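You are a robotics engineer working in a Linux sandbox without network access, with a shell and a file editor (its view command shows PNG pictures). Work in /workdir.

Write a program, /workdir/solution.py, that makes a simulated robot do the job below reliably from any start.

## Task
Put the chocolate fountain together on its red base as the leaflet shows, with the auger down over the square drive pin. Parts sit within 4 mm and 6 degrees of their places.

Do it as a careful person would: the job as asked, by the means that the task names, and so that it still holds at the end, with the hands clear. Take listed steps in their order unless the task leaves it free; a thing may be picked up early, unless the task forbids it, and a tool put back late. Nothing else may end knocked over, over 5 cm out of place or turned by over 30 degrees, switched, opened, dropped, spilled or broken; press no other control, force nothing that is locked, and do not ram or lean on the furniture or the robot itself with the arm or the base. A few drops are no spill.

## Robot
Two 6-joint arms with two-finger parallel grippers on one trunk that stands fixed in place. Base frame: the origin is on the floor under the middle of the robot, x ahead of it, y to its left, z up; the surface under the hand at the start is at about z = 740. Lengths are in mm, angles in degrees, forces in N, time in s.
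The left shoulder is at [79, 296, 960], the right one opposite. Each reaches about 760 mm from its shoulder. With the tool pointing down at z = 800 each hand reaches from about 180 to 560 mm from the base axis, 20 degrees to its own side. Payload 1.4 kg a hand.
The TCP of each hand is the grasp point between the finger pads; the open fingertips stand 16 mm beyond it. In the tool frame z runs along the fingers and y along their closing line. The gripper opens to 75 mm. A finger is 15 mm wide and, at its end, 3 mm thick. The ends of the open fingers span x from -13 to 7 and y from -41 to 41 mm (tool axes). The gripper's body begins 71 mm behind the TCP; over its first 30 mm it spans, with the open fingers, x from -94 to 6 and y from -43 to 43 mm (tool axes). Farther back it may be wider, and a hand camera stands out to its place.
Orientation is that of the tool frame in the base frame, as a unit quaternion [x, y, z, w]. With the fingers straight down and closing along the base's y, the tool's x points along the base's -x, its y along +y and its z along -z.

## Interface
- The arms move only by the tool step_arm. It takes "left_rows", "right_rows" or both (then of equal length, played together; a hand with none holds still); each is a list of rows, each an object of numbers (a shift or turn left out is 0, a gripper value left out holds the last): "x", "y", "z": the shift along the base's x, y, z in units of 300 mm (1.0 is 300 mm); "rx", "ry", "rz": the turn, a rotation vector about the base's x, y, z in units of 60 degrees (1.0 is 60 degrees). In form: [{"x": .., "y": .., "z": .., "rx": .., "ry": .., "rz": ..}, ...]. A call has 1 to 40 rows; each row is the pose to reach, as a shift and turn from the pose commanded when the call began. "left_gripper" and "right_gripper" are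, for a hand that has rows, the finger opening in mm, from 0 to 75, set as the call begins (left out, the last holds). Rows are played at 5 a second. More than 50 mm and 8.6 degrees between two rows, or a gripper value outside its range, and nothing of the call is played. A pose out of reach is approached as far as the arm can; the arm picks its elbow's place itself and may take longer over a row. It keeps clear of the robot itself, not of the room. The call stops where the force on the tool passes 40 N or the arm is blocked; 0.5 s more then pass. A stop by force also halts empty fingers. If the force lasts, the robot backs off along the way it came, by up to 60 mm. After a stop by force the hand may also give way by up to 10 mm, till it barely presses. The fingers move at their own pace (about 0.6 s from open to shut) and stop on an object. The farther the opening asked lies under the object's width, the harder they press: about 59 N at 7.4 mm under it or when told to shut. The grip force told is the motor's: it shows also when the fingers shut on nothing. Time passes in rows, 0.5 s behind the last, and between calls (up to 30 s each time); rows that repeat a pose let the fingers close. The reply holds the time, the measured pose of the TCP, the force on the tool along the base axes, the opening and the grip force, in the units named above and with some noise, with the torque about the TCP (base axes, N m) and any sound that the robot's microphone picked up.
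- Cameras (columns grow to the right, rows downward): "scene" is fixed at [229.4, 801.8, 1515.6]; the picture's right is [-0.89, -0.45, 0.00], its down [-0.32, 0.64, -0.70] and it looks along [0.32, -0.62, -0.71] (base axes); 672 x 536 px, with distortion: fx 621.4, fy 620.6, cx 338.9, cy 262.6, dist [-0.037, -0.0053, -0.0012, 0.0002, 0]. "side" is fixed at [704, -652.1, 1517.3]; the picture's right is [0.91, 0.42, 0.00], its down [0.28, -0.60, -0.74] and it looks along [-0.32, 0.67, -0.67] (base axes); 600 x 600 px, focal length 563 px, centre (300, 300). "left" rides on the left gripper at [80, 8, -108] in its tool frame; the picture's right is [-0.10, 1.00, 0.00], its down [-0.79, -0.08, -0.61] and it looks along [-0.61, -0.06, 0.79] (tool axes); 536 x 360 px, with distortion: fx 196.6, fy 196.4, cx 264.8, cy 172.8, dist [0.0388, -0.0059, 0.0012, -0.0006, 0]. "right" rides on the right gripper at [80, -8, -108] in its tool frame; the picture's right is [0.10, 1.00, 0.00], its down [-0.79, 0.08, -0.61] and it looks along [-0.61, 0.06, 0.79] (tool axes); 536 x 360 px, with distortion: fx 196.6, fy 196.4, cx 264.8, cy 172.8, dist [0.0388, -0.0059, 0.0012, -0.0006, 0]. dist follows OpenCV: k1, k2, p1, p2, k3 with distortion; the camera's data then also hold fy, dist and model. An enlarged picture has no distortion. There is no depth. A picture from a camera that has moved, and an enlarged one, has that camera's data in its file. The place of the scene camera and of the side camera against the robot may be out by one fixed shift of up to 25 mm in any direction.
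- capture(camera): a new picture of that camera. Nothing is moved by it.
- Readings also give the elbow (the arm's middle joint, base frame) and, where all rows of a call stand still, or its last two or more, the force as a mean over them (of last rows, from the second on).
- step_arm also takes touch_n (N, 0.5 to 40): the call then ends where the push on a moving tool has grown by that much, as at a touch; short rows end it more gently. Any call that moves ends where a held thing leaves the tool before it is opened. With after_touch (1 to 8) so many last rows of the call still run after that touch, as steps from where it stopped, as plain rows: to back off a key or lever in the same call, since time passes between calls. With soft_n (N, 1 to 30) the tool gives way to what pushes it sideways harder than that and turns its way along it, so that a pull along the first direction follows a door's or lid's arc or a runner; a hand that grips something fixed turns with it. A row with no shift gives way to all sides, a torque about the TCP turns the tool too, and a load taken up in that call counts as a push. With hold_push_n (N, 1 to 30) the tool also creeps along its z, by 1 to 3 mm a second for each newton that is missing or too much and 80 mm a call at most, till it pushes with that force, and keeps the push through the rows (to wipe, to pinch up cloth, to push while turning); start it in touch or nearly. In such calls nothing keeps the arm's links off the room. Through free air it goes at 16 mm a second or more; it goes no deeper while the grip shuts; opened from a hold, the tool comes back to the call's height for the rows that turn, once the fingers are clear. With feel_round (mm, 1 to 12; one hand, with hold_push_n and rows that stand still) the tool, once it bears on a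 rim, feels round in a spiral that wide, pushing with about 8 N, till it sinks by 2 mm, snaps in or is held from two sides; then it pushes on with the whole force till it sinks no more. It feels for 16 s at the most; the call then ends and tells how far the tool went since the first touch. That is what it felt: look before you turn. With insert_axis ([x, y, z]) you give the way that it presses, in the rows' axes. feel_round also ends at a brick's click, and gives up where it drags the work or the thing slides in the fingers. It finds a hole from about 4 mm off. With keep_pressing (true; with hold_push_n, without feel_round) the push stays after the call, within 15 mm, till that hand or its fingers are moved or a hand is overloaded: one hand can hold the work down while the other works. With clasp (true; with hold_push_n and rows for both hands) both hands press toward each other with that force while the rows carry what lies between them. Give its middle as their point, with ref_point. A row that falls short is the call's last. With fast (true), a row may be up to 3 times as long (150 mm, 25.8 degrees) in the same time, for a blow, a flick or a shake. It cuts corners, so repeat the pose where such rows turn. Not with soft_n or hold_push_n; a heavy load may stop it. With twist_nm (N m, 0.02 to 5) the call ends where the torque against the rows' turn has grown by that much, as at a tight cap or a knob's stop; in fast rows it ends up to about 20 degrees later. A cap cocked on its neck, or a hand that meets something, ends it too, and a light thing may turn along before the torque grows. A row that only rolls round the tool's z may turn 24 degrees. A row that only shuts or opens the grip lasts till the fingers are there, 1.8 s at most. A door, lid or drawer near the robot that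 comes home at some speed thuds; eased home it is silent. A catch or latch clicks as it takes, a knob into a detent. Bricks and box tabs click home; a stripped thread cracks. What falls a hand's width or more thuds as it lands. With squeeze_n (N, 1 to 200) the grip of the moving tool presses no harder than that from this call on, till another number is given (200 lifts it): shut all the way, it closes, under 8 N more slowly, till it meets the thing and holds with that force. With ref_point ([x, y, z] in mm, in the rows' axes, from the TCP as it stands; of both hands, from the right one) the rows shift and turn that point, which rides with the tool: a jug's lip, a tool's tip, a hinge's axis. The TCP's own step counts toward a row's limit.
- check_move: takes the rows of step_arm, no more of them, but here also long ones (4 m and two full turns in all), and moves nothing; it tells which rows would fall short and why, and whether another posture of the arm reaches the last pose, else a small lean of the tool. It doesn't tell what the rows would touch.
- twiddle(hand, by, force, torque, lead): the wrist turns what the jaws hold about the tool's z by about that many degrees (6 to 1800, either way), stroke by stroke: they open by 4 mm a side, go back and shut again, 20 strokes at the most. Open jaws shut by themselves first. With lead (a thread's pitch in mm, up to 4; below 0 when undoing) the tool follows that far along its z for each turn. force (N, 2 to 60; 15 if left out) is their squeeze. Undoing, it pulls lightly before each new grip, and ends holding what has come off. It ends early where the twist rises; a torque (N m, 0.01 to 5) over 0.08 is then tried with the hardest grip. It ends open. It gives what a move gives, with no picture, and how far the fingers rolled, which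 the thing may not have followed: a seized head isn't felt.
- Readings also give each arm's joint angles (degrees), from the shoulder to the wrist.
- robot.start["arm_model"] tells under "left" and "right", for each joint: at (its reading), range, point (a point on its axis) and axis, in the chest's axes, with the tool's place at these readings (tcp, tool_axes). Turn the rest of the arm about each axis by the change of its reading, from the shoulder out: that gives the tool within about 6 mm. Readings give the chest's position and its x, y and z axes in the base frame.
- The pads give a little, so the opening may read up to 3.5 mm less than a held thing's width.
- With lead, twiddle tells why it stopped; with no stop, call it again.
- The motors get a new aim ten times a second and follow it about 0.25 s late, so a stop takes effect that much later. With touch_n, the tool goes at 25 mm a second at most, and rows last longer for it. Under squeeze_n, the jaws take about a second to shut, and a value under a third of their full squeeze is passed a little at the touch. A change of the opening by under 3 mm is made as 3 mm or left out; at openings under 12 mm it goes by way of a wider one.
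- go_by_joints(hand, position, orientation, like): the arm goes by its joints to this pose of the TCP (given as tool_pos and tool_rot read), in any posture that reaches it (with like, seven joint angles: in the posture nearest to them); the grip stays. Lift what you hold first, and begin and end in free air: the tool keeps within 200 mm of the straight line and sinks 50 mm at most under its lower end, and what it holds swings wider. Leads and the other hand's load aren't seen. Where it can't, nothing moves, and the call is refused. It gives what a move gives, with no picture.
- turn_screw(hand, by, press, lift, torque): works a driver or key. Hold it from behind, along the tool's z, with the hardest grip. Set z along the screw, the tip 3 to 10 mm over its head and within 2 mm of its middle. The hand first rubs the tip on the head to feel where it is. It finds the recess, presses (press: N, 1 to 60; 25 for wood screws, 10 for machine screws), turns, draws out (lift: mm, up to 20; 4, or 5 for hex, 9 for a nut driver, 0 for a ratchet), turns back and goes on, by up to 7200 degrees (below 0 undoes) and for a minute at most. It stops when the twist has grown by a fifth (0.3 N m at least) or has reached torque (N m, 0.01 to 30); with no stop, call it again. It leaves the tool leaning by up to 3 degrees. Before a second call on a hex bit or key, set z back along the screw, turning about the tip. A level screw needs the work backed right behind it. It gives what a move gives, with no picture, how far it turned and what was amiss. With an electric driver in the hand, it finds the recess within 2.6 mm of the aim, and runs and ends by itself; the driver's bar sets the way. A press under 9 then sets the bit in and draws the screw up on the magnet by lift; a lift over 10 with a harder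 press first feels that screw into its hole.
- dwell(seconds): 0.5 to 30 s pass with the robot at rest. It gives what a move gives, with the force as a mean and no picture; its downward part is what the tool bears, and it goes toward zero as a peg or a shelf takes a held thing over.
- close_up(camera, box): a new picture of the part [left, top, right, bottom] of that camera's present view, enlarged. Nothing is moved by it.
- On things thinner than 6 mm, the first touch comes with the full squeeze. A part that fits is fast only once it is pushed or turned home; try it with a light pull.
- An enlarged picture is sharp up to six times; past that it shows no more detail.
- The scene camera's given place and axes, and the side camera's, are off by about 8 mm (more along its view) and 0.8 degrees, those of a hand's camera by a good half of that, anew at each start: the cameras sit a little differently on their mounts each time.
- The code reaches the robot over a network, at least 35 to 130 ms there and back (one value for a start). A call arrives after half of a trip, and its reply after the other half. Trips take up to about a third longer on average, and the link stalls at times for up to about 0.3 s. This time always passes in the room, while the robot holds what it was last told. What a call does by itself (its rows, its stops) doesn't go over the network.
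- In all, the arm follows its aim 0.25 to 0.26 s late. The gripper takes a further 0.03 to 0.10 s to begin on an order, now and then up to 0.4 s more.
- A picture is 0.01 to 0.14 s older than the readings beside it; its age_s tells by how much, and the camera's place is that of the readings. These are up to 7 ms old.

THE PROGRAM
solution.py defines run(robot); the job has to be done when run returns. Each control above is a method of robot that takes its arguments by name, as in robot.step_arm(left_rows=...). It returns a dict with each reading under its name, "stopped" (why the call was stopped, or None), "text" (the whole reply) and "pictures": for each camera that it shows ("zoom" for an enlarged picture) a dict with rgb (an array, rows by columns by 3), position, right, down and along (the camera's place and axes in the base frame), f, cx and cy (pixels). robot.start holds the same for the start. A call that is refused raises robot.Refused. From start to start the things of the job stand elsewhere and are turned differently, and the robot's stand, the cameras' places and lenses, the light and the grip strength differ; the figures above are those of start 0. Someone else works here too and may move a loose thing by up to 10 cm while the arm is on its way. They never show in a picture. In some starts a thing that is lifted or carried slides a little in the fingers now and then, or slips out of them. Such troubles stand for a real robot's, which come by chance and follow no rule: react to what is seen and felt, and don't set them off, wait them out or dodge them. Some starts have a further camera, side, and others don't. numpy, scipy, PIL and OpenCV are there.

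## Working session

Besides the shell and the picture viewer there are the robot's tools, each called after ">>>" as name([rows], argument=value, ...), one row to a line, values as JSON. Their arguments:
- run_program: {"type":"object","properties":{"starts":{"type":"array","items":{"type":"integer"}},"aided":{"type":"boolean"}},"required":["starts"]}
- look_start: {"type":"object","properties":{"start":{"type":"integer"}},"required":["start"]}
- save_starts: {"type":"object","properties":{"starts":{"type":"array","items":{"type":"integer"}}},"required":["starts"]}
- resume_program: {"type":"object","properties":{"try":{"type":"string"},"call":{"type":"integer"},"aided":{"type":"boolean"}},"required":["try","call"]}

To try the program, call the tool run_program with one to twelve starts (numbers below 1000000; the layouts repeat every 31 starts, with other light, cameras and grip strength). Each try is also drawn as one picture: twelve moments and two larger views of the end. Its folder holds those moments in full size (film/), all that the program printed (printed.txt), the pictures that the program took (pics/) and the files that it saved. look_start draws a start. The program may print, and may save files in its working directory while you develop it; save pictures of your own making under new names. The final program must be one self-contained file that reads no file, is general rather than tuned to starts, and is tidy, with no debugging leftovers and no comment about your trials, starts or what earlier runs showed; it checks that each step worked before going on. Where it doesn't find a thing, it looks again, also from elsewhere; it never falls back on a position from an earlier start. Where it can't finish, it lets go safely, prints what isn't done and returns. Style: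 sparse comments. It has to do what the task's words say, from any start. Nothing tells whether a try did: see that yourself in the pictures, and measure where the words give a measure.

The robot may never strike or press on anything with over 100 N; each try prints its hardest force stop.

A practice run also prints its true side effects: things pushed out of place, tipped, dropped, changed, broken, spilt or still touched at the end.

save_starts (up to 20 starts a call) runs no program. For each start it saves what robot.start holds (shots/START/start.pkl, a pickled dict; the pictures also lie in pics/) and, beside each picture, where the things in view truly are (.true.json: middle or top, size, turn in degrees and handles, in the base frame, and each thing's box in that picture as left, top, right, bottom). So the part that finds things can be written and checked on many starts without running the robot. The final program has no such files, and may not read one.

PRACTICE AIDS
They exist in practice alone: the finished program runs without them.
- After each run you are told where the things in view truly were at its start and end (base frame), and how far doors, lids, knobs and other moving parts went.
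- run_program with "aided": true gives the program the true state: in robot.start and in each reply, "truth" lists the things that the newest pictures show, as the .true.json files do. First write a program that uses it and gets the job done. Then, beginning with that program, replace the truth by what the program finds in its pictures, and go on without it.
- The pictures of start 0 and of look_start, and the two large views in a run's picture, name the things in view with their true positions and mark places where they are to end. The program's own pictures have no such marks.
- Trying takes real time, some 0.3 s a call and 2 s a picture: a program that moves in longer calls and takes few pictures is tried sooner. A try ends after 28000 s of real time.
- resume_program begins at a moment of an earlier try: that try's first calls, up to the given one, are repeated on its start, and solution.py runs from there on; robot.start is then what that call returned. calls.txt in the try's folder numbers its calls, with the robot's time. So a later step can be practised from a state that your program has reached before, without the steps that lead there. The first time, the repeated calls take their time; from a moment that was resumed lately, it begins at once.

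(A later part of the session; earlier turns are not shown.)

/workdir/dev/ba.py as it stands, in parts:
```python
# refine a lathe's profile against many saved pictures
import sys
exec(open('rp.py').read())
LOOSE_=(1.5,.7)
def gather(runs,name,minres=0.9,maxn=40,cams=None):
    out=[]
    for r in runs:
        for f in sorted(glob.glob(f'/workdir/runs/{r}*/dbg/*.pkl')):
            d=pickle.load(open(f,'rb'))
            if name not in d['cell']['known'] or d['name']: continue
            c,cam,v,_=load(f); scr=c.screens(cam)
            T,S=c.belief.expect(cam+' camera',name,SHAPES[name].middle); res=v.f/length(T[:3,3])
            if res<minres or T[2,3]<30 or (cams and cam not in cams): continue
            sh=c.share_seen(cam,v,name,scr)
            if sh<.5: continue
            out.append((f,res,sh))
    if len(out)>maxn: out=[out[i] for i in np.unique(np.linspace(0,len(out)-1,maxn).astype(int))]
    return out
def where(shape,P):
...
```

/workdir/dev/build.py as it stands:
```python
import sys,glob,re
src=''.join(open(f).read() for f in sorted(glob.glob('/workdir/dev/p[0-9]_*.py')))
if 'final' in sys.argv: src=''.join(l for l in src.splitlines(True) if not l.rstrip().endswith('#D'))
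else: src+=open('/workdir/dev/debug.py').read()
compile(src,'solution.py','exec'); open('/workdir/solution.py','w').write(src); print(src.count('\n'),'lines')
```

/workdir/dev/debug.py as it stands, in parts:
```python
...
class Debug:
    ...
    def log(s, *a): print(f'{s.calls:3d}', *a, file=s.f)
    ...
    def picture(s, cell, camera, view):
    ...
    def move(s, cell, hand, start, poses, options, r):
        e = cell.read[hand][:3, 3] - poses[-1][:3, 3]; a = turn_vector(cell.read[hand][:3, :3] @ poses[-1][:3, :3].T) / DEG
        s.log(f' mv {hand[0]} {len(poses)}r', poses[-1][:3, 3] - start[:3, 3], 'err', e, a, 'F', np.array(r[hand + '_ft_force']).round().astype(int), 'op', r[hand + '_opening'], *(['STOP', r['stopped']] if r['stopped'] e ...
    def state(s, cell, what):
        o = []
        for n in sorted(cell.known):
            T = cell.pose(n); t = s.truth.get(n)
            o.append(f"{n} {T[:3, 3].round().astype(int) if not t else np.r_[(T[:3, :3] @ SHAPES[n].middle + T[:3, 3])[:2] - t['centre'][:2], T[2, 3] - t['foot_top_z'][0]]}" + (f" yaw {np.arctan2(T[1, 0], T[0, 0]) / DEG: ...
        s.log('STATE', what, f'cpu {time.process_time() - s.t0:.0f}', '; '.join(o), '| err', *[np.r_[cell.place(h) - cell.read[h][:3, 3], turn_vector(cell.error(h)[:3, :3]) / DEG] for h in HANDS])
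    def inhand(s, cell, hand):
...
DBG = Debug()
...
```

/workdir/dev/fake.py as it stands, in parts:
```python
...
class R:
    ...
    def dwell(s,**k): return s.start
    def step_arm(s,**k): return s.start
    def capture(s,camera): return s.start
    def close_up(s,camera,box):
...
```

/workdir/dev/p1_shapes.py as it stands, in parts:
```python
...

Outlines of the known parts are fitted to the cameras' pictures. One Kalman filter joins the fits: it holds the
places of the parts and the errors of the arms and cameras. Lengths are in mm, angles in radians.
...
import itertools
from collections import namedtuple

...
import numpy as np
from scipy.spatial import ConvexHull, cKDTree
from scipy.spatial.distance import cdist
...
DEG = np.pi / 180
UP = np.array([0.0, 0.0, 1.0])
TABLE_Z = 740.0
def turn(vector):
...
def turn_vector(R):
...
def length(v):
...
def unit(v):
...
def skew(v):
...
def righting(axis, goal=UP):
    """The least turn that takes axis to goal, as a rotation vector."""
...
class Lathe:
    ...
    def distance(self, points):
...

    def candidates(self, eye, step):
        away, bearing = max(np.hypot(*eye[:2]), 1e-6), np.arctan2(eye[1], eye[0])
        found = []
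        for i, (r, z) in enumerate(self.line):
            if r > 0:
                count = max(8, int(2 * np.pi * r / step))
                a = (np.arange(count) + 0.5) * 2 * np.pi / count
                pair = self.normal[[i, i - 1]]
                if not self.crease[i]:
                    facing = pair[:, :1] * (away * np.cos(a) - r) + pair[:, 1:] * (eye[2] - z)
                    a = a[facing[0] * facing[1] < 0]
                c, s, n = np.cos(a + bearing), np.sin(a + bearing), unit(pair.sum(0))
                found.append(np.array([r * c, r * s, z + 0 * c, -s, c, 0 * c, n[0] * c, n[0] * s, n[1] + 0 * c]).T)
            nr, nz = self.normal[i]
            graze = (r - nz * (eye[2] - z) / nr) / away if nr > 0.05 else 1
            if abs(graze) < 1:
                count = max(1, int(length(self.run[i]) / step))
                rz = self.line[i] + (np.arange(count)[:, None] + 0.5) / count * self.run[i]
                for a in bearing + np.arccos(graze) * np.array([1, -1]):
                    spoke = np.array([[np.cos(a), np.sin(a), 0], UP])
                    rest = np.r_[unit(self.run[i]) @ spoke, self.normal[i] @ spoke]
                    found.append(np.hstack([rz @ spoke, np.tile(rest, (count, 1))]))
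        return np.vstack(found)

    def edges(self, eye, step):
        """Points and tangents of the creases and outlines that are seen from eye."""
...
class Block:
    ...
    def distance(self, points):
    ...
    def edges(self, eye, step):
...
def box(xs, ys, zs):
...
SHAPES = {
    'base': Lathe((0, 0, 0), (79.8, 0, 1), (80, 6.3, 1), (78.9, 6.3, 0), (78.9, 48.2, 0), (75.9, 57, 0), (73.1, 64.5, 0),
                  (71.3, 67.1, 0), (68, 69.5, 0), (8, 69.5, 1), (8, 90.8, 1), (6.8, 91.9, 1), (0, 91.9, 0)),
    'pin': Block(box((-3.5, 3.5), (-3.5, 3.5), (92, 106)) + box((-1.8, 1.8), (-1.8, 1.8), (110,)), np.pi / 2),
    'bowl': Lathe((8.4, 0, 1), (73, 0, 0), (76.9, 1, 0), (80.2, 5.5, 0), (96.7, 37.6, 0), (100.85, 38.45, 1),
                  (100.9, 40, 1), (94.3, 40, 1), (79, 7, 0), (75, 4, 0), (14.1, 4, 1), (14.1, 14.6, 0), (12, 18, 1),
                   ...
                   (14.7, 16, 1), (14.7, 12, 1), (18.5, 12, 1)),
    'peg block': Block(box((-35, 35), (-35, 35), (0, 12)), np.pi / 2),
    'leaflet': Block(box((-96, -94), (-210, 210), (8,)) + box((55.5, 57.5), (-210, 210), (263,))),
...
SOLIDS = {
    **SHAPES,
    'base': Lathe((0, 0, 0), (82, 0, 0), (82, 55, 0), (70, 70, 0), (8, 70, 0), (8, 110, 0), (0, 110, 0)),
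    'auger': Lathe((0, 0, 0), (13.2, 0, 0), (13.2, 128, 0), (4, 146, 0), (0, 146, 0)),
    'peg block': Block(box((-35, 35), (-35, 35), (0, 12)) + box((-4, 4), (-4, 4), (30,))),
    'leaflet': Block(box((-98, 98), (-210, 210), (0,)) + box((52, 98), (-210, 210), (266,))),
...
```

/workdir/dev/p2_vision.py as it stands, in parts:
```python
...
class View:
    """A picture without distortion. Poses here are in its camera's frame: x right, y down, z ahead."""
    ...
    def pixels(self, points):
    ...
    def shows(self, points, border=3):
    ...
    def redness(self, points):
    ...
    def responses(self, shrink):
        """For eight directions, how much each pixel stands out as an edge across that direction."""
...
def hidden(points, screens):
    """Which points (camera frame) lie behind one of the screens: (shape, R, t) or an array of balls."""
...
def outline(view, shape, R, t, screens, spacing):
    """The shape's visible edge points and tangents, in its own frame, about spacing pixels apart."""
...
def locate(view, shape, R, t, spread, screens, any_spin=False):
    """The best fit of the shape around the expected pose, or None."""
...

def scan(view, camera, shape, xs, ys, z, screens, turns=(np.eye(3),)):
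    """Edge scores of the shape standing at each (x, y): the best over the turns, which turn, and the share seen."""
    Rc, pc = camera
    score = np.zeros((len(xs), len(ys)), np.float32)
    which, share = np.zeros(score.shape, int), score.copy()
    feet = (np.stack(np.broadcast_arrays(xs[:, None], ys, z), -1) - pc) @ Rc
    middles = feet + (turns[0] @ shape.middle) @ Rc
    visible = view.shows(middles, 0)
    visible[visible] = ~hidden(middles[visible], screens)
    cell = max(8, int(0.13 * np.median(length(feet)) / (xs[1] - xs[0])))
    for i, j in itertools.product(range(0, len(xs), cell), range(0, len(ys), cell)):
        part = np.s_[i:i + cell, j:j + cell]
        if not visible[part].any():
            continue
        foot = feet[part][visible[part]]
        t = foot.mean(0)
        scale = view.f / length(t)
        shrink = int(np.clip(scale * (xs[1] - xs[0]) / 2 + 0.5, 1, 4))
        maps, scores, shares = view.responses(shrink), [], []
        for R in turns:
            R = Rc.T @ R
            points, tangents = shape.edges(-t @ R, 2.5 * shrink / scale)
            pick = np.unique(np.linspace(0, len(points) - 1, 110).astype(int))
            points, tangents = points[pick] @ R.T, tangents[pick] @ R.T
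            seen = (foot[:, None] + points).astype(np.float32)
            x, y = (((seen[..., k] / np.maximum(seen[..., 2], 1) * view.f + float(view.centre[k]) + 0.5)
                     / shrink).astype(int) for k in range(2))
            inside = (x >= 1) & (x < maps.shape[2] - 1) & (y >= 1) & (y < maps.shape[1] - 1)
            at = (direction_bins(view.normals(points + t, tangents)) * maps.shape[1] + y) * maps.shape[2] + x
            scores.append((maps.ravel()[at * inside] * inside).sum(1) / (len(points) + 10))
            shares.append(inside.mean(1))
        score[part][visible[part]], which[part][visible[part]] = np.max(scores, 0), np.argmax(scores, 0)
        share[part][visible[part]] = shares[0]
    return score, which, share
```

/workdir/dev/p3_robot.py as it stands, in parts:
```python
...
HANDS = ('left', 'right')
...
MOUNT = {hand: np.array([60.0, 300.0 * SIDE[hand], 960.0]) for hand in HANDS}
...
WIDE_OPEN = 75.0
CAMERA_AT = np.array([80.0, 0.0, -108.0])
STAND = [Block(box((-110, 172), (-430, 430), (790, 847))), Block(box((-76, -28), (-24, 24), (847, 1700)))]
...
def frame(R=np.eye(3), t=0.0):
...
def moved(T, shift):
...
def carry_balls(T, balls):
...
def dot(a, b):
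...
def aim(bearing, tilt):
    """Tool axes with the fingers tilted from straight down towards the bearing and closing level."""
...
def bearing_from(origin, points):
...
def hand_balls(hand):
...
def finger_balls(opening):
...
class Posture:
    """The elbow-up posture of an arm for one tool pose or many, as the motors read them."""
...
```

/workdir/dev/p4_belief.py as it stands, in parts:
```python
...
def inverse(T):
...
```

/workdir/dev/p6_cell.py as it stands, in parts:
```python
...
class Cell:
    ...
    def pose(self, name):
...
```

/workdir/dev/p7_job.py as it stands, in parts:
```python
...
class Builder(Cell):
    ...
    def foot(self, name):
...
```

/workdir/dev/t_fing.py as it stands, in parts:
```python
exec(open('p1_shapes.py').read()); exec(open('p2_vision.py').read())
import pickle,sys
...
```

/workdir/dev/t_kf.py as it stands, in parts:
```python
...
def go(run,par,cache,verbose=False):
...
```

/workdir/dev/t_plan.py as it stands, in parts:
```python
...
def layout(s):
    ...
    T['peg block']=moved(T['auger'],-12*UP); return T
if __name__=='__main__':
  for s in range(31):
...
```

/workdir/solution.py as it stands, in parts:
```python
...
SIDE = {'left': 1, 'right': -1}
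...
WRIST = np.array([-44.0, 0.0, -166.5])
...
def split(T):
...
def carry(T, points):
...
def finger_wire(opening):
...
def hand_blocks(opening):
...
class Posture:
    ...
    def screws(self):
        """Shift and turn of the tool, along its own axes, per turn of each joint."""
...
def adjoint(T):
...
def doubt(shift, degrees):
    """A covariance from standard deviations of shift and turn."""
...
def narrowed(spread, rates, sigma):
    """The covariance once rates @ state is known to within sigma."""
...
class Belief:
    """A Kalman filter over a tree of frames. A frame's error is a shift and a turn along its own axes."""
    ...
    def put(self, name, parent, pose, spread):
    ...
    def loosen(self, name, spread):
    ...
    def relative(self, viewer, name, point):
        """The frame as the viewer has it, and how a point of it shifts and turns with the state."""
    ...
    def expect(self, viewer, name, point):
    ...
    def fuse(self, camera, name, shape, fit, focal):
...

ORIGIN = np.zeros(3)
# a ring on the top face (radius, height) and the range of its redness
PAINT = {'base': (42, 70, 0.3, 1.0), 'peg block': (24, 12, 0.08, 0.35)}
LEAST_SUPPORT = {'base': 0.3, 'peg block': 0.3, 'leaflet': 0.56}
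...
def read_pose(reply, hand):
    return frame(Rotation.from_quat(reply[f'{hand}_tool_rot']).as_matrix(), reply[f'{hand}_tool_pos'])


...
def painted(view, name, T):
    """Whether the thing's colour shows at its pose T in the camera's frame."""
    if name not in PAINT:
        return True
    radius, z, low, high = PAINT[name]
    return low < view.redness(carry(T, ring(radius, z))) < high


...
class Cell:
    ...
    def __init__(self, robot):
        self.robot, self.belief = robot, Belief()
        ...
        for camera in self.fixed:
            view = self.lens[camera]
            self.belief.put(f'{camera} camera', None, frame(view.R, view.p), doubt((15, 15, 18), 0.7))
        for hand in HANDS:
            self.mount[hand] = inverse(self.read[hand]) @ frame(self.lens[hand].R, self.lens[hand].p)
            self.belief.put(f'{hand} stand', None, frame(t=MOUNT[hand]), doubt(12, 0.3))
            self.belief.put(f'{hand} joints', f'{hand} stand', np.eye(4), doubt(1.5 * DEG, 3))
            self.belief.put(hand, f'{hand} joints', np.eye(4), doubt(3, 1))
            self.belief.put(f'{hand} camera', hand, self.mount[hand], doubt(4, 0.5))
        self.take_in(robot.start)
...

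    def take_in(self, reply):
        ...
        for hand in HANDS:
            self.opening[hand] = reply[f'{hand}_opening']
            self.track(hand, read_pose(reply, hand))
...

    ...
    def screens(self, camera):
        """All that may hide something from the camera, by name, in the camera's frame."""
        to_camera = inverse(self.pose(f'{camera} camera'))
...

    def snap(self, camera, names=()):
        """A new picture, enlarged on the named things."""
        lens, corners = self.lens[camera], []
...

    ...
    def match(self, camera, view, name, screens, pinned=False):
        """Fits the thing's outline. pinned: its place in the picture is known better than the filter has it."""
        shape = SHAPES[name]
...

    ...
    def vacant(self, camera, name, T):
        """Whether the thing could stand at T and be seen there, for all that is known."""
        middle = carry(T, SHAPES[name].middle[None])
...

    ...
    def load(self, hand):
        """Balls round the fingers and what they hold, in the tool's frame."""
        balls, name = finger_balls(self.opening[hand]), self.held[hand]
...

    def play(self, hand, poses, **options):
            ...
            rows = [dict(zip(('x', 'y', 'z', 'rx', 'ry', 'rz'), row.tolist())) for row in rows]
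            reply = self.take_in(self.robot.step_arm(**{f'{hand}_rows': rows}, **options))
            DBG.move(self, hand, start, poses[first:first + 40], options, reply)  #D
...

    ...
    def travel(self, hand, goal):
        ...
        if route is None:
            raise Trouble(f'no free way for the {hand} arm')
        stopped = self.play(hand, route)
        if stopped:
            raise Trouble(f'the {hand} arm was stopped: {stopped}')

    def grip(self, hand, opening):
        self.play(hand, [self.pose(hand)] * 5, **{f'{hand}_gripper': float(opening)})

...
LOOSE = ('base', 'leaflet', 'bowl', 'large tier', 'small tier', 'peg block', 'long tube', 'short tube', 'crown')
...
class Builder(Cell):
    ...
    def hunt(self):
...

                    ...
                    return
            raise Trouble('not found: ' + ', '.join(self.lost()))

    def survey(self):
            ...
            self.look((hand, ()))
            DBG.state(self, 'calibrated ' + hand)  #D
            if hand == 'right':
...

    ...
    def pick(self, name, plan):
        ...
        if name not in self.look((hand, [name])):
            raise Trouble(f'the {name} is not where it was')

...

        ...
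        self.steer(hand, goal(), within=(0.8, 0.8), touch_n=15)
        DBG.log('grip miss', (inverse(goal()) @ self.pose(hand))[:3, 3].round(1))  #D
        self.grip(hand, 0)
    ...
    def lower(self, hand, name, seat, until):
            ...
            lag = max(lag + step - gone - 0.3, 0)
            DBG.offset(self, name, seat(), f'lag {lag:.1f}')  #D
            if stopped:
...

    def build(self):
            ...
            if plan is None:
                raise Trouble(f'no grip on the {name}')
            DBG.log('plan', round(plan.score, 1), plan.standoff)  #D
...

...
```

```bash
cd /workdir/dev; mkdir -p old; cp p*.py debug.py old/; cat > p5_plan.py <<'E'


# ---------------------------------------------------------------- planning

# tips: height of the fingertips on the part; width: across the grip; tilts: least, best and most tilt of the hand;
# support: what it sits on; seat, mouth, over: height of its foot above the table when it sits, when the close fit
# begins, and when it just clears the fountain
Part = namedtuple('Part', 'tips width tilts support seat mouth over')
PARTS = {
    'bowl': Part(5.8, 28, (15, 30, 40), 'base', 70, 92, 110),
    'auger': Part(62, 26, (45, 55, 88), 'pin', 92, 110, 110),
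    'long tube': Part(65, 36, (45, 52, 80), 'bowl', 74, 92, 238),
    'large tier': Part(28, 44, (40, 50, 60), 'long tube', 114, 155.4, 238),
    'short tube': Part(45, 36, (35, 48, 70), 'long tube', 165, 179, 238),
    'small tier': Part(24, 44, (30, 45, 60), 'short tube', 189, 221.2, 241),
    'crown': Part(12, 56, (30, 45, 55), 'short tube', 229, 241, 241),
}
TIP = np.array([6.5, 0, 16])
WAYS_IN = ((60, 50), (25, 70), (80, 20))
HOVER = 35
Plan = namedtuple('Plan', 'score hand grip standoff')
NO_PLAN = Plan(-np.inf, None, None, None)


class Space:
    """What one arm has to keep clear of. Tool poses are true ones; error leads from the read pose to them.

    Up to the height unknown above the table, there may be things whose places aren't known.
    """

    def __init__(self, hand, error, things, others=None, unknown=0):
        self.hand, self.things, self.others, self.unknown = hand, things, others, unknown
        self.undo = inverse(error)

    def among(self, things):
        other = copy.copy(self)
        other.things = things
        return other

    def without(self, *names):
        return self.among({name: T for name, T in self.things.items() if name not in names})

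    def gap(self, balls, table=True):
        centres, radii = balls[..., :3], balls[..., 3]
        low = centres[..., 2] - radii - TABLE_Z * table
        gaps = np.maximum(low - self.unknown, np.minimum(low, 16)) + radii
        for solid in STAND:
            gaps = np.minimum(gaps, solid.distance(centres))
        for name, T in self.things.items():
            local = (centres - T[:3, 3]) @ T[:3, :3]
            gaps = np.minimum(gaps, SOLIDS[name].distance(local))
            if name == 'leaflet':
                gaps = np.minimum(gaps, 110 - local[..., 0])
        if self.others is not None:
            apart = cdist(centres.reshape(-1, 3), self.others[:, :3]) - self.others[:, 3]
            gaps = np.minimum(gaps, apart.min(1).reshape(gaps.shape) - 15)
        return (gaps - radii).min(-1)

    def posture(self, T):
        return Posture(self.hand, T @ self.undo)

    def balls(self, T, extra=None):
        balls = hand_balls(self.hand) if extra is None else np.vstack([hand_balls(self.hand), extra])
        return np.concatenate([carry_balls(T, balls), self.posture(T).balls()], -2)

    def check(self, T, extra=None):
        """The least gap to anything, and the joints' room to their limits in degrees."""
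        return self.gap(self.balls(T, extra)), self.posture(T).slack / DEG


def about_z(angles):
    angles = np.asarray(angles)
    return Rotation.from_rotvec(angles.reshape(-1, 1) * UP).as_matrix().reshape(angles.shape + (3, 3))


def grips(name, spins, tilts):
    """Tool poses in the part's frame, with the part's axis across the ends of the finger pads."""
    R = aim(spins, tilts)
    tip, ahead = R @ TIP, np.cross(R[..., 1], UP)
    beyond = np.interp(tilts, [0, 45 * DEG], [-5, 2.5]) - dot(tip, ahead)
    return frame(R, (PARTS[name].tips - tip[..., 2:]) * UP + beyond[..., None] * ahead)


def backed_off(T, back, up):
    return moved(T, up * UP - back * unit(np.cross(T[..., :3, 1], UP)))


def comfort(gap, slack):
    """Zero for a roomy pose, lower for a tight one, minus infinity for one that can't be had."""
    score = -(np.maximum(28 - gap, 0) / 10) ** 2 - (np.maximum(20 - slack, 0) / 10) ** 2
    return np.where((gap > 6) & (slack > 1), score, -np.inf)


def strain(space, T):
    angles = space.posture(T).angles
    return (angles[..., 4] / (35 * DEG)) ** 2 + (angles[..., 5] / (90 * DEG)) ** 2


def seat_scores(space, foot, rise, T):
    """Rates tool poses T that hold a part at foot, for the way down by rise and the retreat."""
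    scores = np.full(T.shape[:-2], -np.inf)
    keep = space.posture(T).slack > 0
    if keep.any():
        T = T[keep]
        poses = np.stack([T, moved(T, UP * rise / 2), moved(T, UP * rise), backed_off(T, *WAYS_IN[1])])
        gap, slack = space.check(poses)
        under = [name for name, pose in space.things.items() if length(pose[:2, 3] - foot[:2]) < 15]
        gap = np.minimum(gap, space.without(*under).gap(carry_balls(poses, finger_balls(WIDE_OPEN)), False))
        scores[keep] = comfort(gap.min(0), slack.min(0)) - strain(space, T)
    return scores


class Grips:
    """The grips that one hand can take on a part where it stands, with their scores."""

    def __init__(self, space, name, least_tilt):
        self.space, self.name, self.pose = space.without(name), name, space.things[name]
        _, best, most = PARTS[name].tilts
        self.tilts = np.arange(least_tilt, most + 1, 4) * DEG
        self.grips = grips(name, np.arange(0, 360, 7.5)[:, None] * DEG, self.tilts)
        self.scores = np.full(self.grips.shape[:2] + (len(WAYS_IN),), -np.inf)
        keep = space.posture(self.pose @ self.grips).slack > 0
        T, fingers = self.pose @ self.grips[keep], finger_balls(WIDE_OPEN)
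        for k, (back, up) in enumerate(WAYS_IN if keep.any() else ()):
            poses = np.stack([T, moved(T, HOVER * UP), backed_off(T, back / 2, up / 2), backed_off(T, back, up)])
            gap, slack = space.check(poses)
            gap = np.minimum(gap, self.space.gap(carry_balls(poses, fingers), False) + 3)
            gap[-1] = np.minimum(gap[-1], space.gap(carry_balls(poses[-1], fingers)) + 5)
            self.scores[keep, k] = comfort(gap.min(0), slack.min(0)) - strain(space, T) - 0.2 * k
        self.scores -= (((self.tilts / DEG - best) / 25) ** 2)[:, None]

    def best(self, foot, rise):
        """The best of them for bringing the part down at foot."""
        if not np.isfinite(self.scores).any():
            return NO_PLAN
        if self.name == 'auger':
            pin = self.space.things.get('pin', np.eye(4))[:3, :3]
            there = np.max([seat_scores(self.space, foot, rise, frame(pin @ quarter, foot) @ self.grips)
                            for quarter in about_z(np.arange(4) * np.pi / 2)], 0)
        else:
            there = seat_scores(self.space, foot, rise, moved(self.grips[::2], foot)).max(0)
        scores = self.scores + there[..., None]
        i, j, k = np.unravel_index(scores.argmax(), scores.shape)
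        return Plan(scores.max(), self.space.hand, self.grips[i, j], WAYS_IN[k])


def plan_fitting(spaces, things, name):
    """The best hand and grip to take the part to the fountain, once those before it are there."""
    part, base = PARTS[name], things['base'][:3, 3]
    earlier = itertools.takewhile(lambda other: other != name, PARTS)
    things = {**things, **{other: frame(t=base + UP * PARTS[other].seat) for other in earlier}}
    return max((Grips(space.among(things), name, part.tilts[0]).best(base + UP * part.seat, part.over - part.seat + HOVER)
                for space in spaces), key=lambda plan: plan.score)


def free_spots(spaces, things, name, corners):
    """Free places on the table between the corners, each with the score for fitting the part from there."""
    grid = np.array(box(np.arange(200, 800, 35), np.arange(-350, 650, 35), [TABLE_Z]))
    sides = ConvexHull(corners).equations
    grid = grid[(grid[:, :2] @ sides[:, :2].T + sides[:, 2]).max(1) < 0]
    gaps = spaces[0].among(things).without(name).gap(carry_balls(frame(t=grid), SOLIDS[name].balls()), False)
    return [(spot, plan_fitting(spaces, {**things, name: frame(t=spot)}, name).score - (max(45 - gap, 0) / 15) ** 2)
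            for spot, gap in zip(grid, gaps) if gap > 18]


def plan_relay(spaces, things, name, spots):
    """The best grip to move the part to one of the spots. Its score is that of the harder of the two carries."""
    best, options = NO_PLAN, [Grips(space.among(things), name, 14) for space in spaces]
    for spot, onward in sorted(spots, key=lambda s: -s[1]):
        for option in options if onward > best.score else ():
            plan = option.best(spot, HOVER)
            best = max(best, plan._replace(score=min(plan.score, onward)), key=lambda p: p.score)
    return best


def sweep(hand, start, goal, pace):
    """Poses from start to goal, swinging round the arm's first joint."""
    a, b = bearing_from(MOUNT[hand], np.array([start, goal])[:, :3, 3])
    A, B = (frame(turn(-UP * angle)) @ moved(T, -MOUNT[hand]) for angle, T in ((a, start), (b, goal)))
    shift, twist = B[:3, 3] - A[:3, 3], turn_vector(B[:3, :3] @ A[:3, :3].T)
    far = np.hypot(length(shift), (b - a) * max(A[0, 3], B[0, 3]))
    count = int(max(far / pace, (abs(b - a) + length(twist)) / (5.5 * DEG))) + 1
    share = np.arange(1, count + 1)[:, None] / count
    return frame(about_z(a + share[:, 0] * (b - a)), MOUNT[hand]) @ frame(
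        Rotation.from_rotvec(share * twist).as_matrix() @ A[:3, :3], A[:3, 3] + share * shift)


def waypoints(hand, ends):
    """Tool poses above the two ends and nearer to the arm, then some strewn round the ends at random."""
    bearings, radii = bearing_from(MOUNT[hand], ends[:, :3, 3]), length((ends[:, :3, 3] - MOUNT[hand])[:, :2])
    axes, heights = about_z(-bearings) @ ends[:, :3, :3], ends[:, 2, 3] - MOUNT[hand][2]
    poses = [frame(turn(UP * bearings[k]), MOUNT[hand]) @ frame(axes[posed], [reach, 0, heights.max() + rise])
             for k in (0, 1) for posed in (k, 1 - k) for rise in (0, 45, 90, 140, 200, 270)
             for reach in {radii[k], max(radii.min() - 90, 260), max(radii.min() - 200, 260)}]
    random = np.random.default_rng(0)
    for T, size in itertools.product(ends, np.geomspace(25, 140, 60)):
        shift = random.normal(size=3) * size
        poses.append(frame(turn(random.normal(size=3) * size / 9 * DEG) @ T[:3, :3],
                           T[:3, 3] + [*shift[:2], abs(shift[2]) + size / 2]))
    return np.array(poses)


def plan_route(space, start, goal, extra, pace):
    """A short and roomy way between two tool poses, or None. Legs are checked once a shortest way uses them."""
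    def toll(gap, slack):
        return (np.maximum(45 - gap, 0) / 10) ** 2 + (np.maximum(10 - slack, 0) / 4) ** 2

    nodes = np.concatenate([[start, goal], waypoints(space.hand, np.array([start, goal]))])
    gaps, slacks = space.check(nodes, extra)
    keep = (gaps > 17) & (slacks > 4) | (np.arange(len(nodes)) < 2)
    nodes, gaps, slacks = nodes[keep], gaps[keep], slacks[keep]
    costs = cdist(nodes[:, :3, 3], nodes[:, :3, 3]) / pace + toll(gaps, slacks) + 2
    legs, checked = {}, np.full(costs.shape, np.inf)
    while True:
        total, before = dijkstra(costs if len(legs) < 600 else checked, indices=0, return_predecessors=True)
        if not np.isfinite(total[1]):
            return None
        way = [(before[1], 1)]
        while way[0][0]:
            way.insert(0, (before[way[0][0]], way[0][0]))
        if all(leg in legs for leg in way):
            return np.concatenate([legs[leg] for leg in way])
        for i, j in set(way) - set(legs):
            legs[i, j] = sweep(space.hand, nodes[i], nodes[j], pace)
            gap, slack = space.check(legs[i, j], extra)
            free = gap.min() > min(17, gaps[i], gaps[j]) - 2 and slack.min() > min(3, slacks[i], slacks[j]) - 1
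            costs[i, j] = checked[i, j] = len(gap) + toll(gap, slack).sum() + 2 if free else np.inf


def lookouts(space, point, distance, elevation, room):
    """Tool poses that have the point in the free half of the hand camera's picture, the best first."""
    ahead = bearing_from(MOUNT[space.hand], point)
    swing, far, pitch = (values.ravel() for values in np.meshgrid(
        np.arange(-75, 76, 15), distance * np.array([0.8, 1, 1.2, 1.45, 1.8]), elevation + np.arange(-10, 31, 10)))
    bearing = ahead + swing * DEG
    R = aim(bearing, np.maximum(70 - pitch, 8) * DEG)
    T = frame(R, point - far[:, None] * aim(bearing, (90 - pitch) * DEG)[..., 2] - R @ CAMERA_AT)
    gap, slack = space.check(T, finger_balls(WIDE_OPEN))
    cost = (swing / 50) ** 2 + (np.log(far / distance) / 0.3) ** 2 + ((pitch - elevation) / 20) ** 2
    return [T[k] for k in np.argsort(cost) if gap[k] > room and slack[k] > 8]
E
sed -i 's/^from scipy.spatial import ConvexHull, cKDTree/from scipy.sparse.csgraph import dijkstra\nfrom scipy.spatial import ConvexHull, cKDTree/' p1_shapes.py
python3 - <<'E'
s=open('t_plan.py').read(); s=s[:s.index("if __name__")]
s+='''import sys
if __name__=='__main__':
  for s in map(int,sys.argv[1:]) if sys.argv[1:] else range(31):
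    T=layout(s); t0=time.time(); sp=[Space(h,np.eye(4),T) for h in HANDS]; corners=np.array([p[:2,3] for p in T.values()])
    P={n:plan_fitting(sp,T,n) for n in PARTS}
    print(str(s).ljust(2),' '.join(f'{p.score:5.1f}{(p.hand or "-")[0]}' for p in P.values()),f'{time.time()-t0:.1f}s',flush=True)
    for n,p in P.items():
        if p.score<-5.5 and n!='auger':
            o=[]; U=dict(T); t0=time.time()
            for m in PARTS:
                if m in('bowl','auger','long tube',n):
                    spots=free_spots(sp,U,n,corners); r=plan_relay(sp,U,n,spots); o.append(f'{m}: {r.score:.1f}{(r.hand or "-")[0]} ({len(spots)})')
                if m==n: break
                U[m]=frame(t=T['base'][:3,3]+UP*PARTS[m].seat)
            print('     ',n,'|'.join(o),f'{time.time()-t0:.0f}s',flush=True)
'''
open('t_plan.py','w').write(s)
E
export OMP_NUM_THREADS=1; timeout 500 python3 t_plan.py 0 1 3
```

```text
0   -0.0l  -0.1l  -0.3l  -2.3l  -4.3l  -1.3l  -inf- 0.6s
      crown bowl: -0.3r (21)|auger: -0.3r (37)|long tube: -0.3r (37)|crown: -0.0r (68) 13s
1   -0.0l  -0.1l  -1.6l  -2.2l  -5.2l  -0.2l  -inf- 0.6s
      crown bowl: -0.1r (54)|auger: -0.1r (65)|long tube: -0.1r (65)|crown: -0.0r (105) 19s
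3   -0.0l  -1.5l  -2.4l  -2.5l  -0.2l  -1.4r  -0.4l 0.6s
```

```bash
cd /workdir/dev; export OMP_NUM_THREADS=1; (timeout 560 python3 t_plan.py $(seq 2 15) > /tmp/a.txt &  timeout 560 python3 t_plan.py $(seq 16 30) > /tmp/b.txt; wait); cat /tmp/a.txt /tmp/b.txt
```

```text
2   -0.0l  -3.1l  -2.9l  -2.2l  -0.9l  -0.0l  -0.0l 0.8s
3   -0.0l  -1.5l  -2.4l  -2.5l  -0.2l  -1.4r  -0.4l 0.7s
4   -0.2l  -3.5l  -2.4l  -2.2r  -0.0l  -0.4r  -0.6l 0.9s
5   -0.0l  -0.3l  -0.5r  -2.2l  -0.1l  -2.7r  -inf- 0.7s
      crown bowl: -0.1r (37)|auger: -0.1r (44)|long tube: -0.1r (44)|crown: -0.0r (77) 18s
6   -0.0l  -0.3l  -0.3l  -2.2l  -0.0l  -inf-  -0.0l 0.7s
      small tier bowl: -inf- (7)|auger: -inf- (21)|long tube: -inf- (21)|small tier: -0.0r (43) 8s
7   -0.0l  -0.6l  -2.7l  -5.6l  -0.0l  -0.1l  -0.2l 0.9s
      large tier bowl: -3.9l (7)|auger: -3.3l (9)|long tube: -3.3l (9)|large tier: -3.3l (9) 4s
8   -0.1l  -0.3l  -1.0l  -3.8l  -2.1l  -0.0l  -2.0l 0.8s
9   -0.3l  -1.3l  -2.1l  -4.4r  -0.0l  -0.0l  -0.4l 0.9s
10  -0.2l  -1.1l  -4.5r  -3.5l  -0.6r  -0.1l  -0.1l 0.9s
11  -0.0l  -2.1l  -0.9l  -2.4l  -0.7l  -0.0l  -0.1l 0.8s
12  -0.0l  -0.3l  -0.3l  -2.8l  -inf-  -0.0l  -0.1l 0.7s
      short tube bowl: -0.6l (36)|auger: -1.4l (49)|long tube: -2.8l (49)|short tube: -inf- (72) 21s
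13  -0.0l  -0.1l  -0.7l  -3.1l  -0.1l  -0.0l  -2.6l 0.7s
14  -0.1l  -0.1l  -0.3l  -2.2l  -0.7l  -1.7l  -0.0l 0.8s
15  -0.0l  -0.2l  -0.3l  -2.4l  -0.1l  -0.0l  -inf- 0.6s
      crown bowl: -1.2l (36)|auger: -5.2l (54)|long tube: -5.2l (54)|crown: -inf- (90) 17s
16  -0.0l  -0.4l  -1.5l  -2.2l  -0.1l  -6.2l  -2.3l 0.7s
      small tier bowl: -0.5r (6)|auger: -0.5r (12)|long tube: -0.5r (12)|small tier: -0.0r (43) 7s
17  -0.0l  -1.1l  -3.4l  -2.2l  -0.0l  -0.0l  -inf- 0.8s
      crown bowl: -0.2r (33)|auger: -0.2r (39)|long tube: -0.2r (39)|crown: -0.0r (75) 18s
18  -0.0l  -1.1l  -1.1l  -2.5l  -1.2r  -0.0l  -inf- 0.7s
      crown bowl: -0.1r (31)|auger: -0.1r (40)|long tube: -0.1r (40)|crown: -0.0r (90) 20s
19  -0.0l  -1.8l  -0.3l  -2.4l  -3.8l  -0.0l  -0.0l 0.7s
20  -0.2l  -1.0l  -0.9l  -2.5l  -0.1l  -0.0l  -0.1l 0.8s
21  -0.0l  -0.1l  -inf-  -3.5l  -0.3l  -0.0l  -0.0l 0.7s
      long tube bowl: -1.1l (34)|auger: -2.8l (41)|long tube: -5.0l (41) 11s
22  -0.1l  -0.1l  -2.6l  -2.2l  -1.0l  -0.0l  -0.1l 0.7s
23  -0.0l  -0.3l  -0.8l  -2.2l  -inf-  -0.0l  -0.1l 0.8s
      short tube bowl: -0.6l (28)|auger: -1.8l (38)|long tube: -2.6l (38)|short tube: -5.0l (56) 19s
24  -0.0l  -0.5l  -6.0l  -2.2r  -0.8l  -0.5r  -0.1l 0.7s
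      long tube bowl: -0.3l (56)|auger: -2.3l (57)|long tube: -3.0l (57) 21s
25  -0.0l  -0.2l  -6.8l  -2.4l  -0.8l  -0.1l  -3.5l 0.7s
      long tube bowl: -1.2l (32)|auger: -1.2l (35)|long tube: -1.4l (35) 11s
26  -0.2l  -2.0l  -1.0l  -2.2l  -0.3l  -0.0l  -0.0l 0.7s
27  -0.0l  -1.3l  -0.5l  -2.5l  -0.1l  -0.0l  -0.0l 0.8s
28  -0.0l  -3.5l  -3.0l  -2.8r  -1.3l  -0.0l  -0.3l 0.6s
29  -0.0l  -0.3l  -0.7l  -2.2l  -0.3l  -0.0l  -0.5l 0.7s
30  -0.0l  -0.1l  -0.3l  -2.2l  -1.8r  -0.0l  -inf- 0.7s
      crown bowl: -0.2r (33)|auger: -0.2r (44)|long tube: -0.2r (44)|crown: -0.0r (72) 17s
```

```bash
cd /workdir/dev; python3 - <<'E'
s=open('p5_plan.py').read()
s=s.replace('''        balls = hand_balls(self.hand) if extra is None else np.vstack([hand_balls(self.hand), extra])
        return np.concatenate([carry_balls(T, balls), self.posture(T).balls()], -2)
''','''        balls = hand_balls(self.hand) if extra is None else np.vstack([hand_balls(self.hand), extra])
        posture = self.posture(T)
        arm = carry_balls(frame(t=carry(T, WRIST[None])[..., 0, :] - posture.wrist), posture.balls())
        return np.concatenate([carry_balls(T, balls), arm], -2)
''')
a=s.index('def free_spots'); b=s.index('def plan_relay')
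s=s[:a]+'''def free_spots(spaces, things, name, corners):
    """Free places on the table between the corners, with scores for their room and for fitting the part from there."""
    grid = np.array(box(np.arange(200, 800, 40), np.arange(-350, 650, 40), [TABLE_Z]))
    sides = ConvexHull(corners).equations
    grid = grid[(grid[:, :2] @ sides[:, :2].T + sides[:, 2]).max(1) < 0]
    grid = np.vstack([grid, np.c_[corners, np.full(len(corners), TABLE_Z)]])
    gaps = spaces[0].among(things).without(name).gap(carry_balls(frame(t=grid), SOLIDS[name].balls()), False)
    spots = []
    for spot, gap in zip(grid[gaps > 18], gaps[gaps > 18]):
        onward = plan_fitting(spaces, {**things, name: frame(t=spot)}, name).score if 'base' in things else 0
        spots.append((spot, max(onward, -30) - (max(45 - gap, 0) / 15) ** 2))
    return spots


'''+s[b:]
open('p5_plan.py','w').write(s)
E
cat > p6_cell.py <<'E'


# ---------------------------------------------------------------- seeing

class Trouble(Exception):
    """A step didn't work out. weight: how much it counts towards giving up."""

    def __init__(self, what, weight=1):
        super().__init__(what)
        self.weight = weight


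ORIGIN = np.zeros(3)
# a ring on the top face (radius, height) and the range of its redness
PAINT = {'base': (42, 70, 0.3, 1.0), 'peg block': (24, 12, 0.08, 0.35)}
LEAST_SUPPORT = {'base': 0.3, 'peg block': 0.3, 'leaflet': 0.56}
ON_PEG = frame(t=12 * UP)


def read_pose(reply, hand):
    return frame(Rotation.from_quat(reply[f'{hand}_tool_rot']).as_matrix(), reply[f'{hand}_tool_pos'])


def ring(radius, z, count=16):
    angles = np.arange(count) * 2 * np.pi / count
    return np.c_[radius * np.cos(angles), radius * np.sin(angles), z + 0 * angles]


def painted(view, name, T):
    """Whether the thing's colour shows at its pose T in the camera's frame."""
    if name not in PAINT:
        return True
    radius, z, low, high = PAINT[name]
    return low < view.redness(carry(T, ring(radius, z))) < high


def on_table(name, shift, degrees):
    return doubt((shift, shift, 0.2), (0.1, 0.1, degrees * bool(SHAPES[name].period)))


def convincing(fit, share):
    """The more a fit would change, the better it has to be."""
    if fit is None:
        return False
    bold = np.clip((fit.news - 6) / 8, 0, 1)
    return fit.support > 0.36 + 0.12 * bold and share > 0.5 * bold and fit.strain < 5 and fit.count > 30


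def other_hand(hand):
    return HANDS[1 - HANDS.index(hand)]


class Eyes:
    """The cameras, and what the robot believes of itself and of the things on the table."""

    def __init__(self, robot):
        self.robot, self.belief = robot, Belief()
        self.lens = {camera: View(picture) for camera, picture in robot.start['pictures'].items()}
        self.fixed = [camera for camera in self.lens if camera not in HANDS]
        self.read = {hand: read_pose(robot.start, hand) for hand in HANDS}
        self.mount, self.opening, self.held, self.last_seen = {}, {}, dict.fromkeys(HANDS), {}
        self.known, self.missed, self.unspun = set(), set(), set()
        for camera in self.fixed:
            view = self.lens[camera]
            self.belief.put(f'{camera} camera', None, frame(view.R, view.p), doubt(19, 0.7))
        for hand, play in zip(HANDS, (2, 12)):
            self.mount[hand] = inverse(self.read[hand]) @ frame(self.lens[hand].R, self.lens[hand].p)
            self.belief.put(f'{hand} stand', None, frame(t=MOUNT[hand]), doubt((play, play, 12), 0.3))
            self.belief.put(f'{hand} joints', f'{hand} stand', np.eye(4), doubt(1.5 * DEG, 3))
            self.belief.put(hand, f'{hand} joints', np.eye(4), doubt(3, 1))
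            self.belief.put(f'{hand} camera', hand, self.mount[hand], doubt(4, 0.5))
        self.take_in(robot.start)
        for hand in HANDS:
            self.belief.P = narrowed(self.belief.P, self.belief.relative(None, hand, ORIGIN)[1][:3], 10)

    def take_in(self, reply):
        for hand in HANDS:
            self.opening[hand] = reply[f'{hand}_opening']
            self.track(hand, read_pose(reply, hand))

    def track(self, hand, T):
        step = inverse(self.read[hand]) @ T
        way = length(step[:3, 3]) + 3 * length(turn_vector(step[:3, :3])) / DEG
        self.belief.loosen(hand, doubt(0.5, 0.11) * way / 100 + doubt(0.2, 0.04) * min(way / 3, 1))
        self.read[hand] = T
        self.belief.nominal[f'{hand} joints'] = moved(T, -MOUNT[hand])
        self.belief.basis[f'{hand} joints'] = Posture(hand, T).screws()

    def pose(self, name):
        return self.belief.pose(name)

    def place(self, name):
        return self.pose(name)[:3, 3]

    def error(self, hand):
        return inverse(self.read[hand]) @ self.pose(hand)

    def balls(self, hand, extra=None):
        return Space(hand, self.error(hand), {}).balls(self.pose(hand), extra)

    def root(self, name):
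        """The lowest thing of the stack that this one is part of."""
        parent = self.belief.parent.get(name)
        return self.root(parent) if parent in SHAPES else name

    def family(self, name):
        return {other for other in SHAPES if self.root(other) == name}

    def lose(self, name):
        """Counts the thing, and what stands on it, as lost."""
        self.last_seen[name] = self.place(name)
        if self.belief.parent[name] is not None:
            self.belief.put(name, None, frame(t=self.place(name)), on_table(name, 0, 0))
        self.known -= self.family(name)
        self.missed.discard(name)

    def slide(self, hand, shift, degrees):
        """Allows for the held part to have slid between the finger pads."""
        name = self.held[hand]
        to_part = adjoint(inverse(self.belief.local(name)))
        self.belief.loosen(name, to_part @ doubt((shift, 0.4, shift), (0.6, degrees, 0.6)) @ to_part.T)

    def screens(self, camera):
        """All that may hide something from the camera, by name, in the camera's frame."""
        to_camera = inverse(self.pose(f'{camera} camera'))
        screens = {name: [(SHAPES[name], *split(to_camera @ self.pose(name)))] for name in self.known}
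        screens['stand'] = [(solid, *split(to_camera)) for solid in STAND]
        for hand in HANDS:
            blocks = hand_blocks(round(self.opening[hand]))
            screens[hand] = [(block, *split(to_camera @ self.pose(hand))) for block in blocks]
            if hand != camera:
                screens[hand].append(carry_balls(to_camera, self.balls(hand)))
        return screens

    def snap(self, camera, names=()):
        """A new picture, enlarged on the named things."""
        lens, corners = self.lens[camera], []
        for name in names:
            shape = SHAPES[name]
            T, spread = self.belief.expect(f'{camera} camera', name, shape.middle)
            points = carry(T, shape.edges(-T[:3, 3] @ T[:3, :3], 8)[0])
            margin = 3 + min(9 + 3 * np.sqrt(spread[0, 0] + spread[1, 1]), 45) * lens.f / length(points).mean()
            uv = lens.pixels(points[points[:, 2] > 15])
            corners += [uv - margin, uv + margin]
        corners = np.clip(np.vstack(corners or [[0, 0], lens.size]), 0, lens.size)
        share = max((np.ptp(corners, axis=0) / lens.size).max(), 1 / 6) if len(corners) else 1
        if share > 0.9:
            return View(self.robot.capture(camera=camera)['pictures'][camera])
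        size = lens.size * share
        low = np.clip((corners.min(0) + corners.max(0) - size) / 2, 0, lens.size - size)
        return View(self.robot.close_up(camera=camera, box=np.r_[low, low + size].tolist())['pictures']['zoom'])

    def share_seen(self, camera, view, name, screens):
        shape = SHAPES[name]
        T = inverse(self.pose(f'{camera} camera')) @ self.pose(name)
        middle = T[:3, :3] @ shape.middle + T[:3, 3]
        if middle[2] < 30 or shape.size * view.f / length(middle) < 11:
            return 0.0
        points = carry(T, shape.edges(-T[:3, 3] @ T[:3, :3], shape.size / 8)[0])
        seen = points[view.shows(points)]
        return (~hidden(seen, [s for other in screens if other != name for s in screens[other]])).sum() / len(points)

    def match(self, camera, view, name, screens, pinned=False):
        """Fits the thing's outline. pinned: its place in the picture is known better than the filter has it."""
        shape = SHAPES[name]
        T, spread = self.belief.expect(f'{camera} camera', name, shape.middle)
        if pinned:
            ray = unit(T[:3, :3] @ shape.middle + T[:3, 3])
            spread = narrowed(spread, np.pad(skew(ray), ((0, 0), (0, 3))), 2 + shape.size / 30)
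        others = [s for other in screens if other != name for s in screens[other]]
        fit = locate(view, shape, *split(T), spread, others, name in self.unspun)
        if fit is not None and fit.count:
            fit.news = np.linalg.slogdet(np.eye(6) + fit.information @ spread)[1] / 2
            return fit
        return None

    def recognise(self, camera, view, name, screens, share):
        """Fits the thing where it is expected, or else where a nudge or a slide in the fingers may have put it."""
        fit, root = self.match(camera, view, name, screens), self.root(name)
        in_hand = name == self.held.get(camera)
        if in_hand or share > 0.6 and not convincing(fit, share) and self.belief.parent[root] is None:
            before = self.belief.P.copy()
            if in_hand:
                self.slide(camera, 4, 5)
            else:
                self.belief.loosen(root, on_table(root, 6, 5))
            wider = self.match(camera, view, name, screens)
            if convincing(wider, share) and wider.support > 0.5 and (
                    fit is None or fit.strain > 3.5 or wider.support > fit.support + 0.06):
                DBG.log('WIDER', name, fit and (round(fit.support, 2), round(fit.strain, 1)), round(wider.support, 2))  #D
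                return wider
            self.belief.P = before
        return fit

    def accept(self, camera, view, name, fit):
        if name in self.unspun:
            T = inverse(self.pose(f'{camera} camera')) @ self.pose(name)
            self.belief.spin(name, turn_vector(T[:3, :3].T @ fit.R)[2])
            self.unspun.discard(name)
        self.belief.fuse(f'{camera} camera', name, SHAPES[name], fit, view.f)

    def study(self, camera, view):
        """Fits all known things in the picture, the largest first. Gives those that are there, and those that aren't."""
        DBG.keep(self, camera, view)  #D
        if camera in HANDS:
            self.track(camera, frame(view.R, view.p) @ inverse(self.mount[camera]))
        eye, seen, absent = self.place(f'{camera} camera'), set(), set()
        for name in sorted(self.known, key=lambda n: length(self.place(n) - eye) / min(SHAPES[n].size, 100)):
            screens = self.screens(camera)
            share = self.share_seen(camera, view, name, screens)
            fit = self.recognise(camera, view, name, screens, share) if share > 0.15 else None
            if convincing(fit, share):
                self.accept(camera, view, name, fit)
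                seen.add(name)
            elif fit is not None and share > 0.55 and fit.support < 0.28 and fit.count > 40:
                absent.add(name)
            fit and DBG.fit(self, camera, view, name, fit, share, name in seen)  #D
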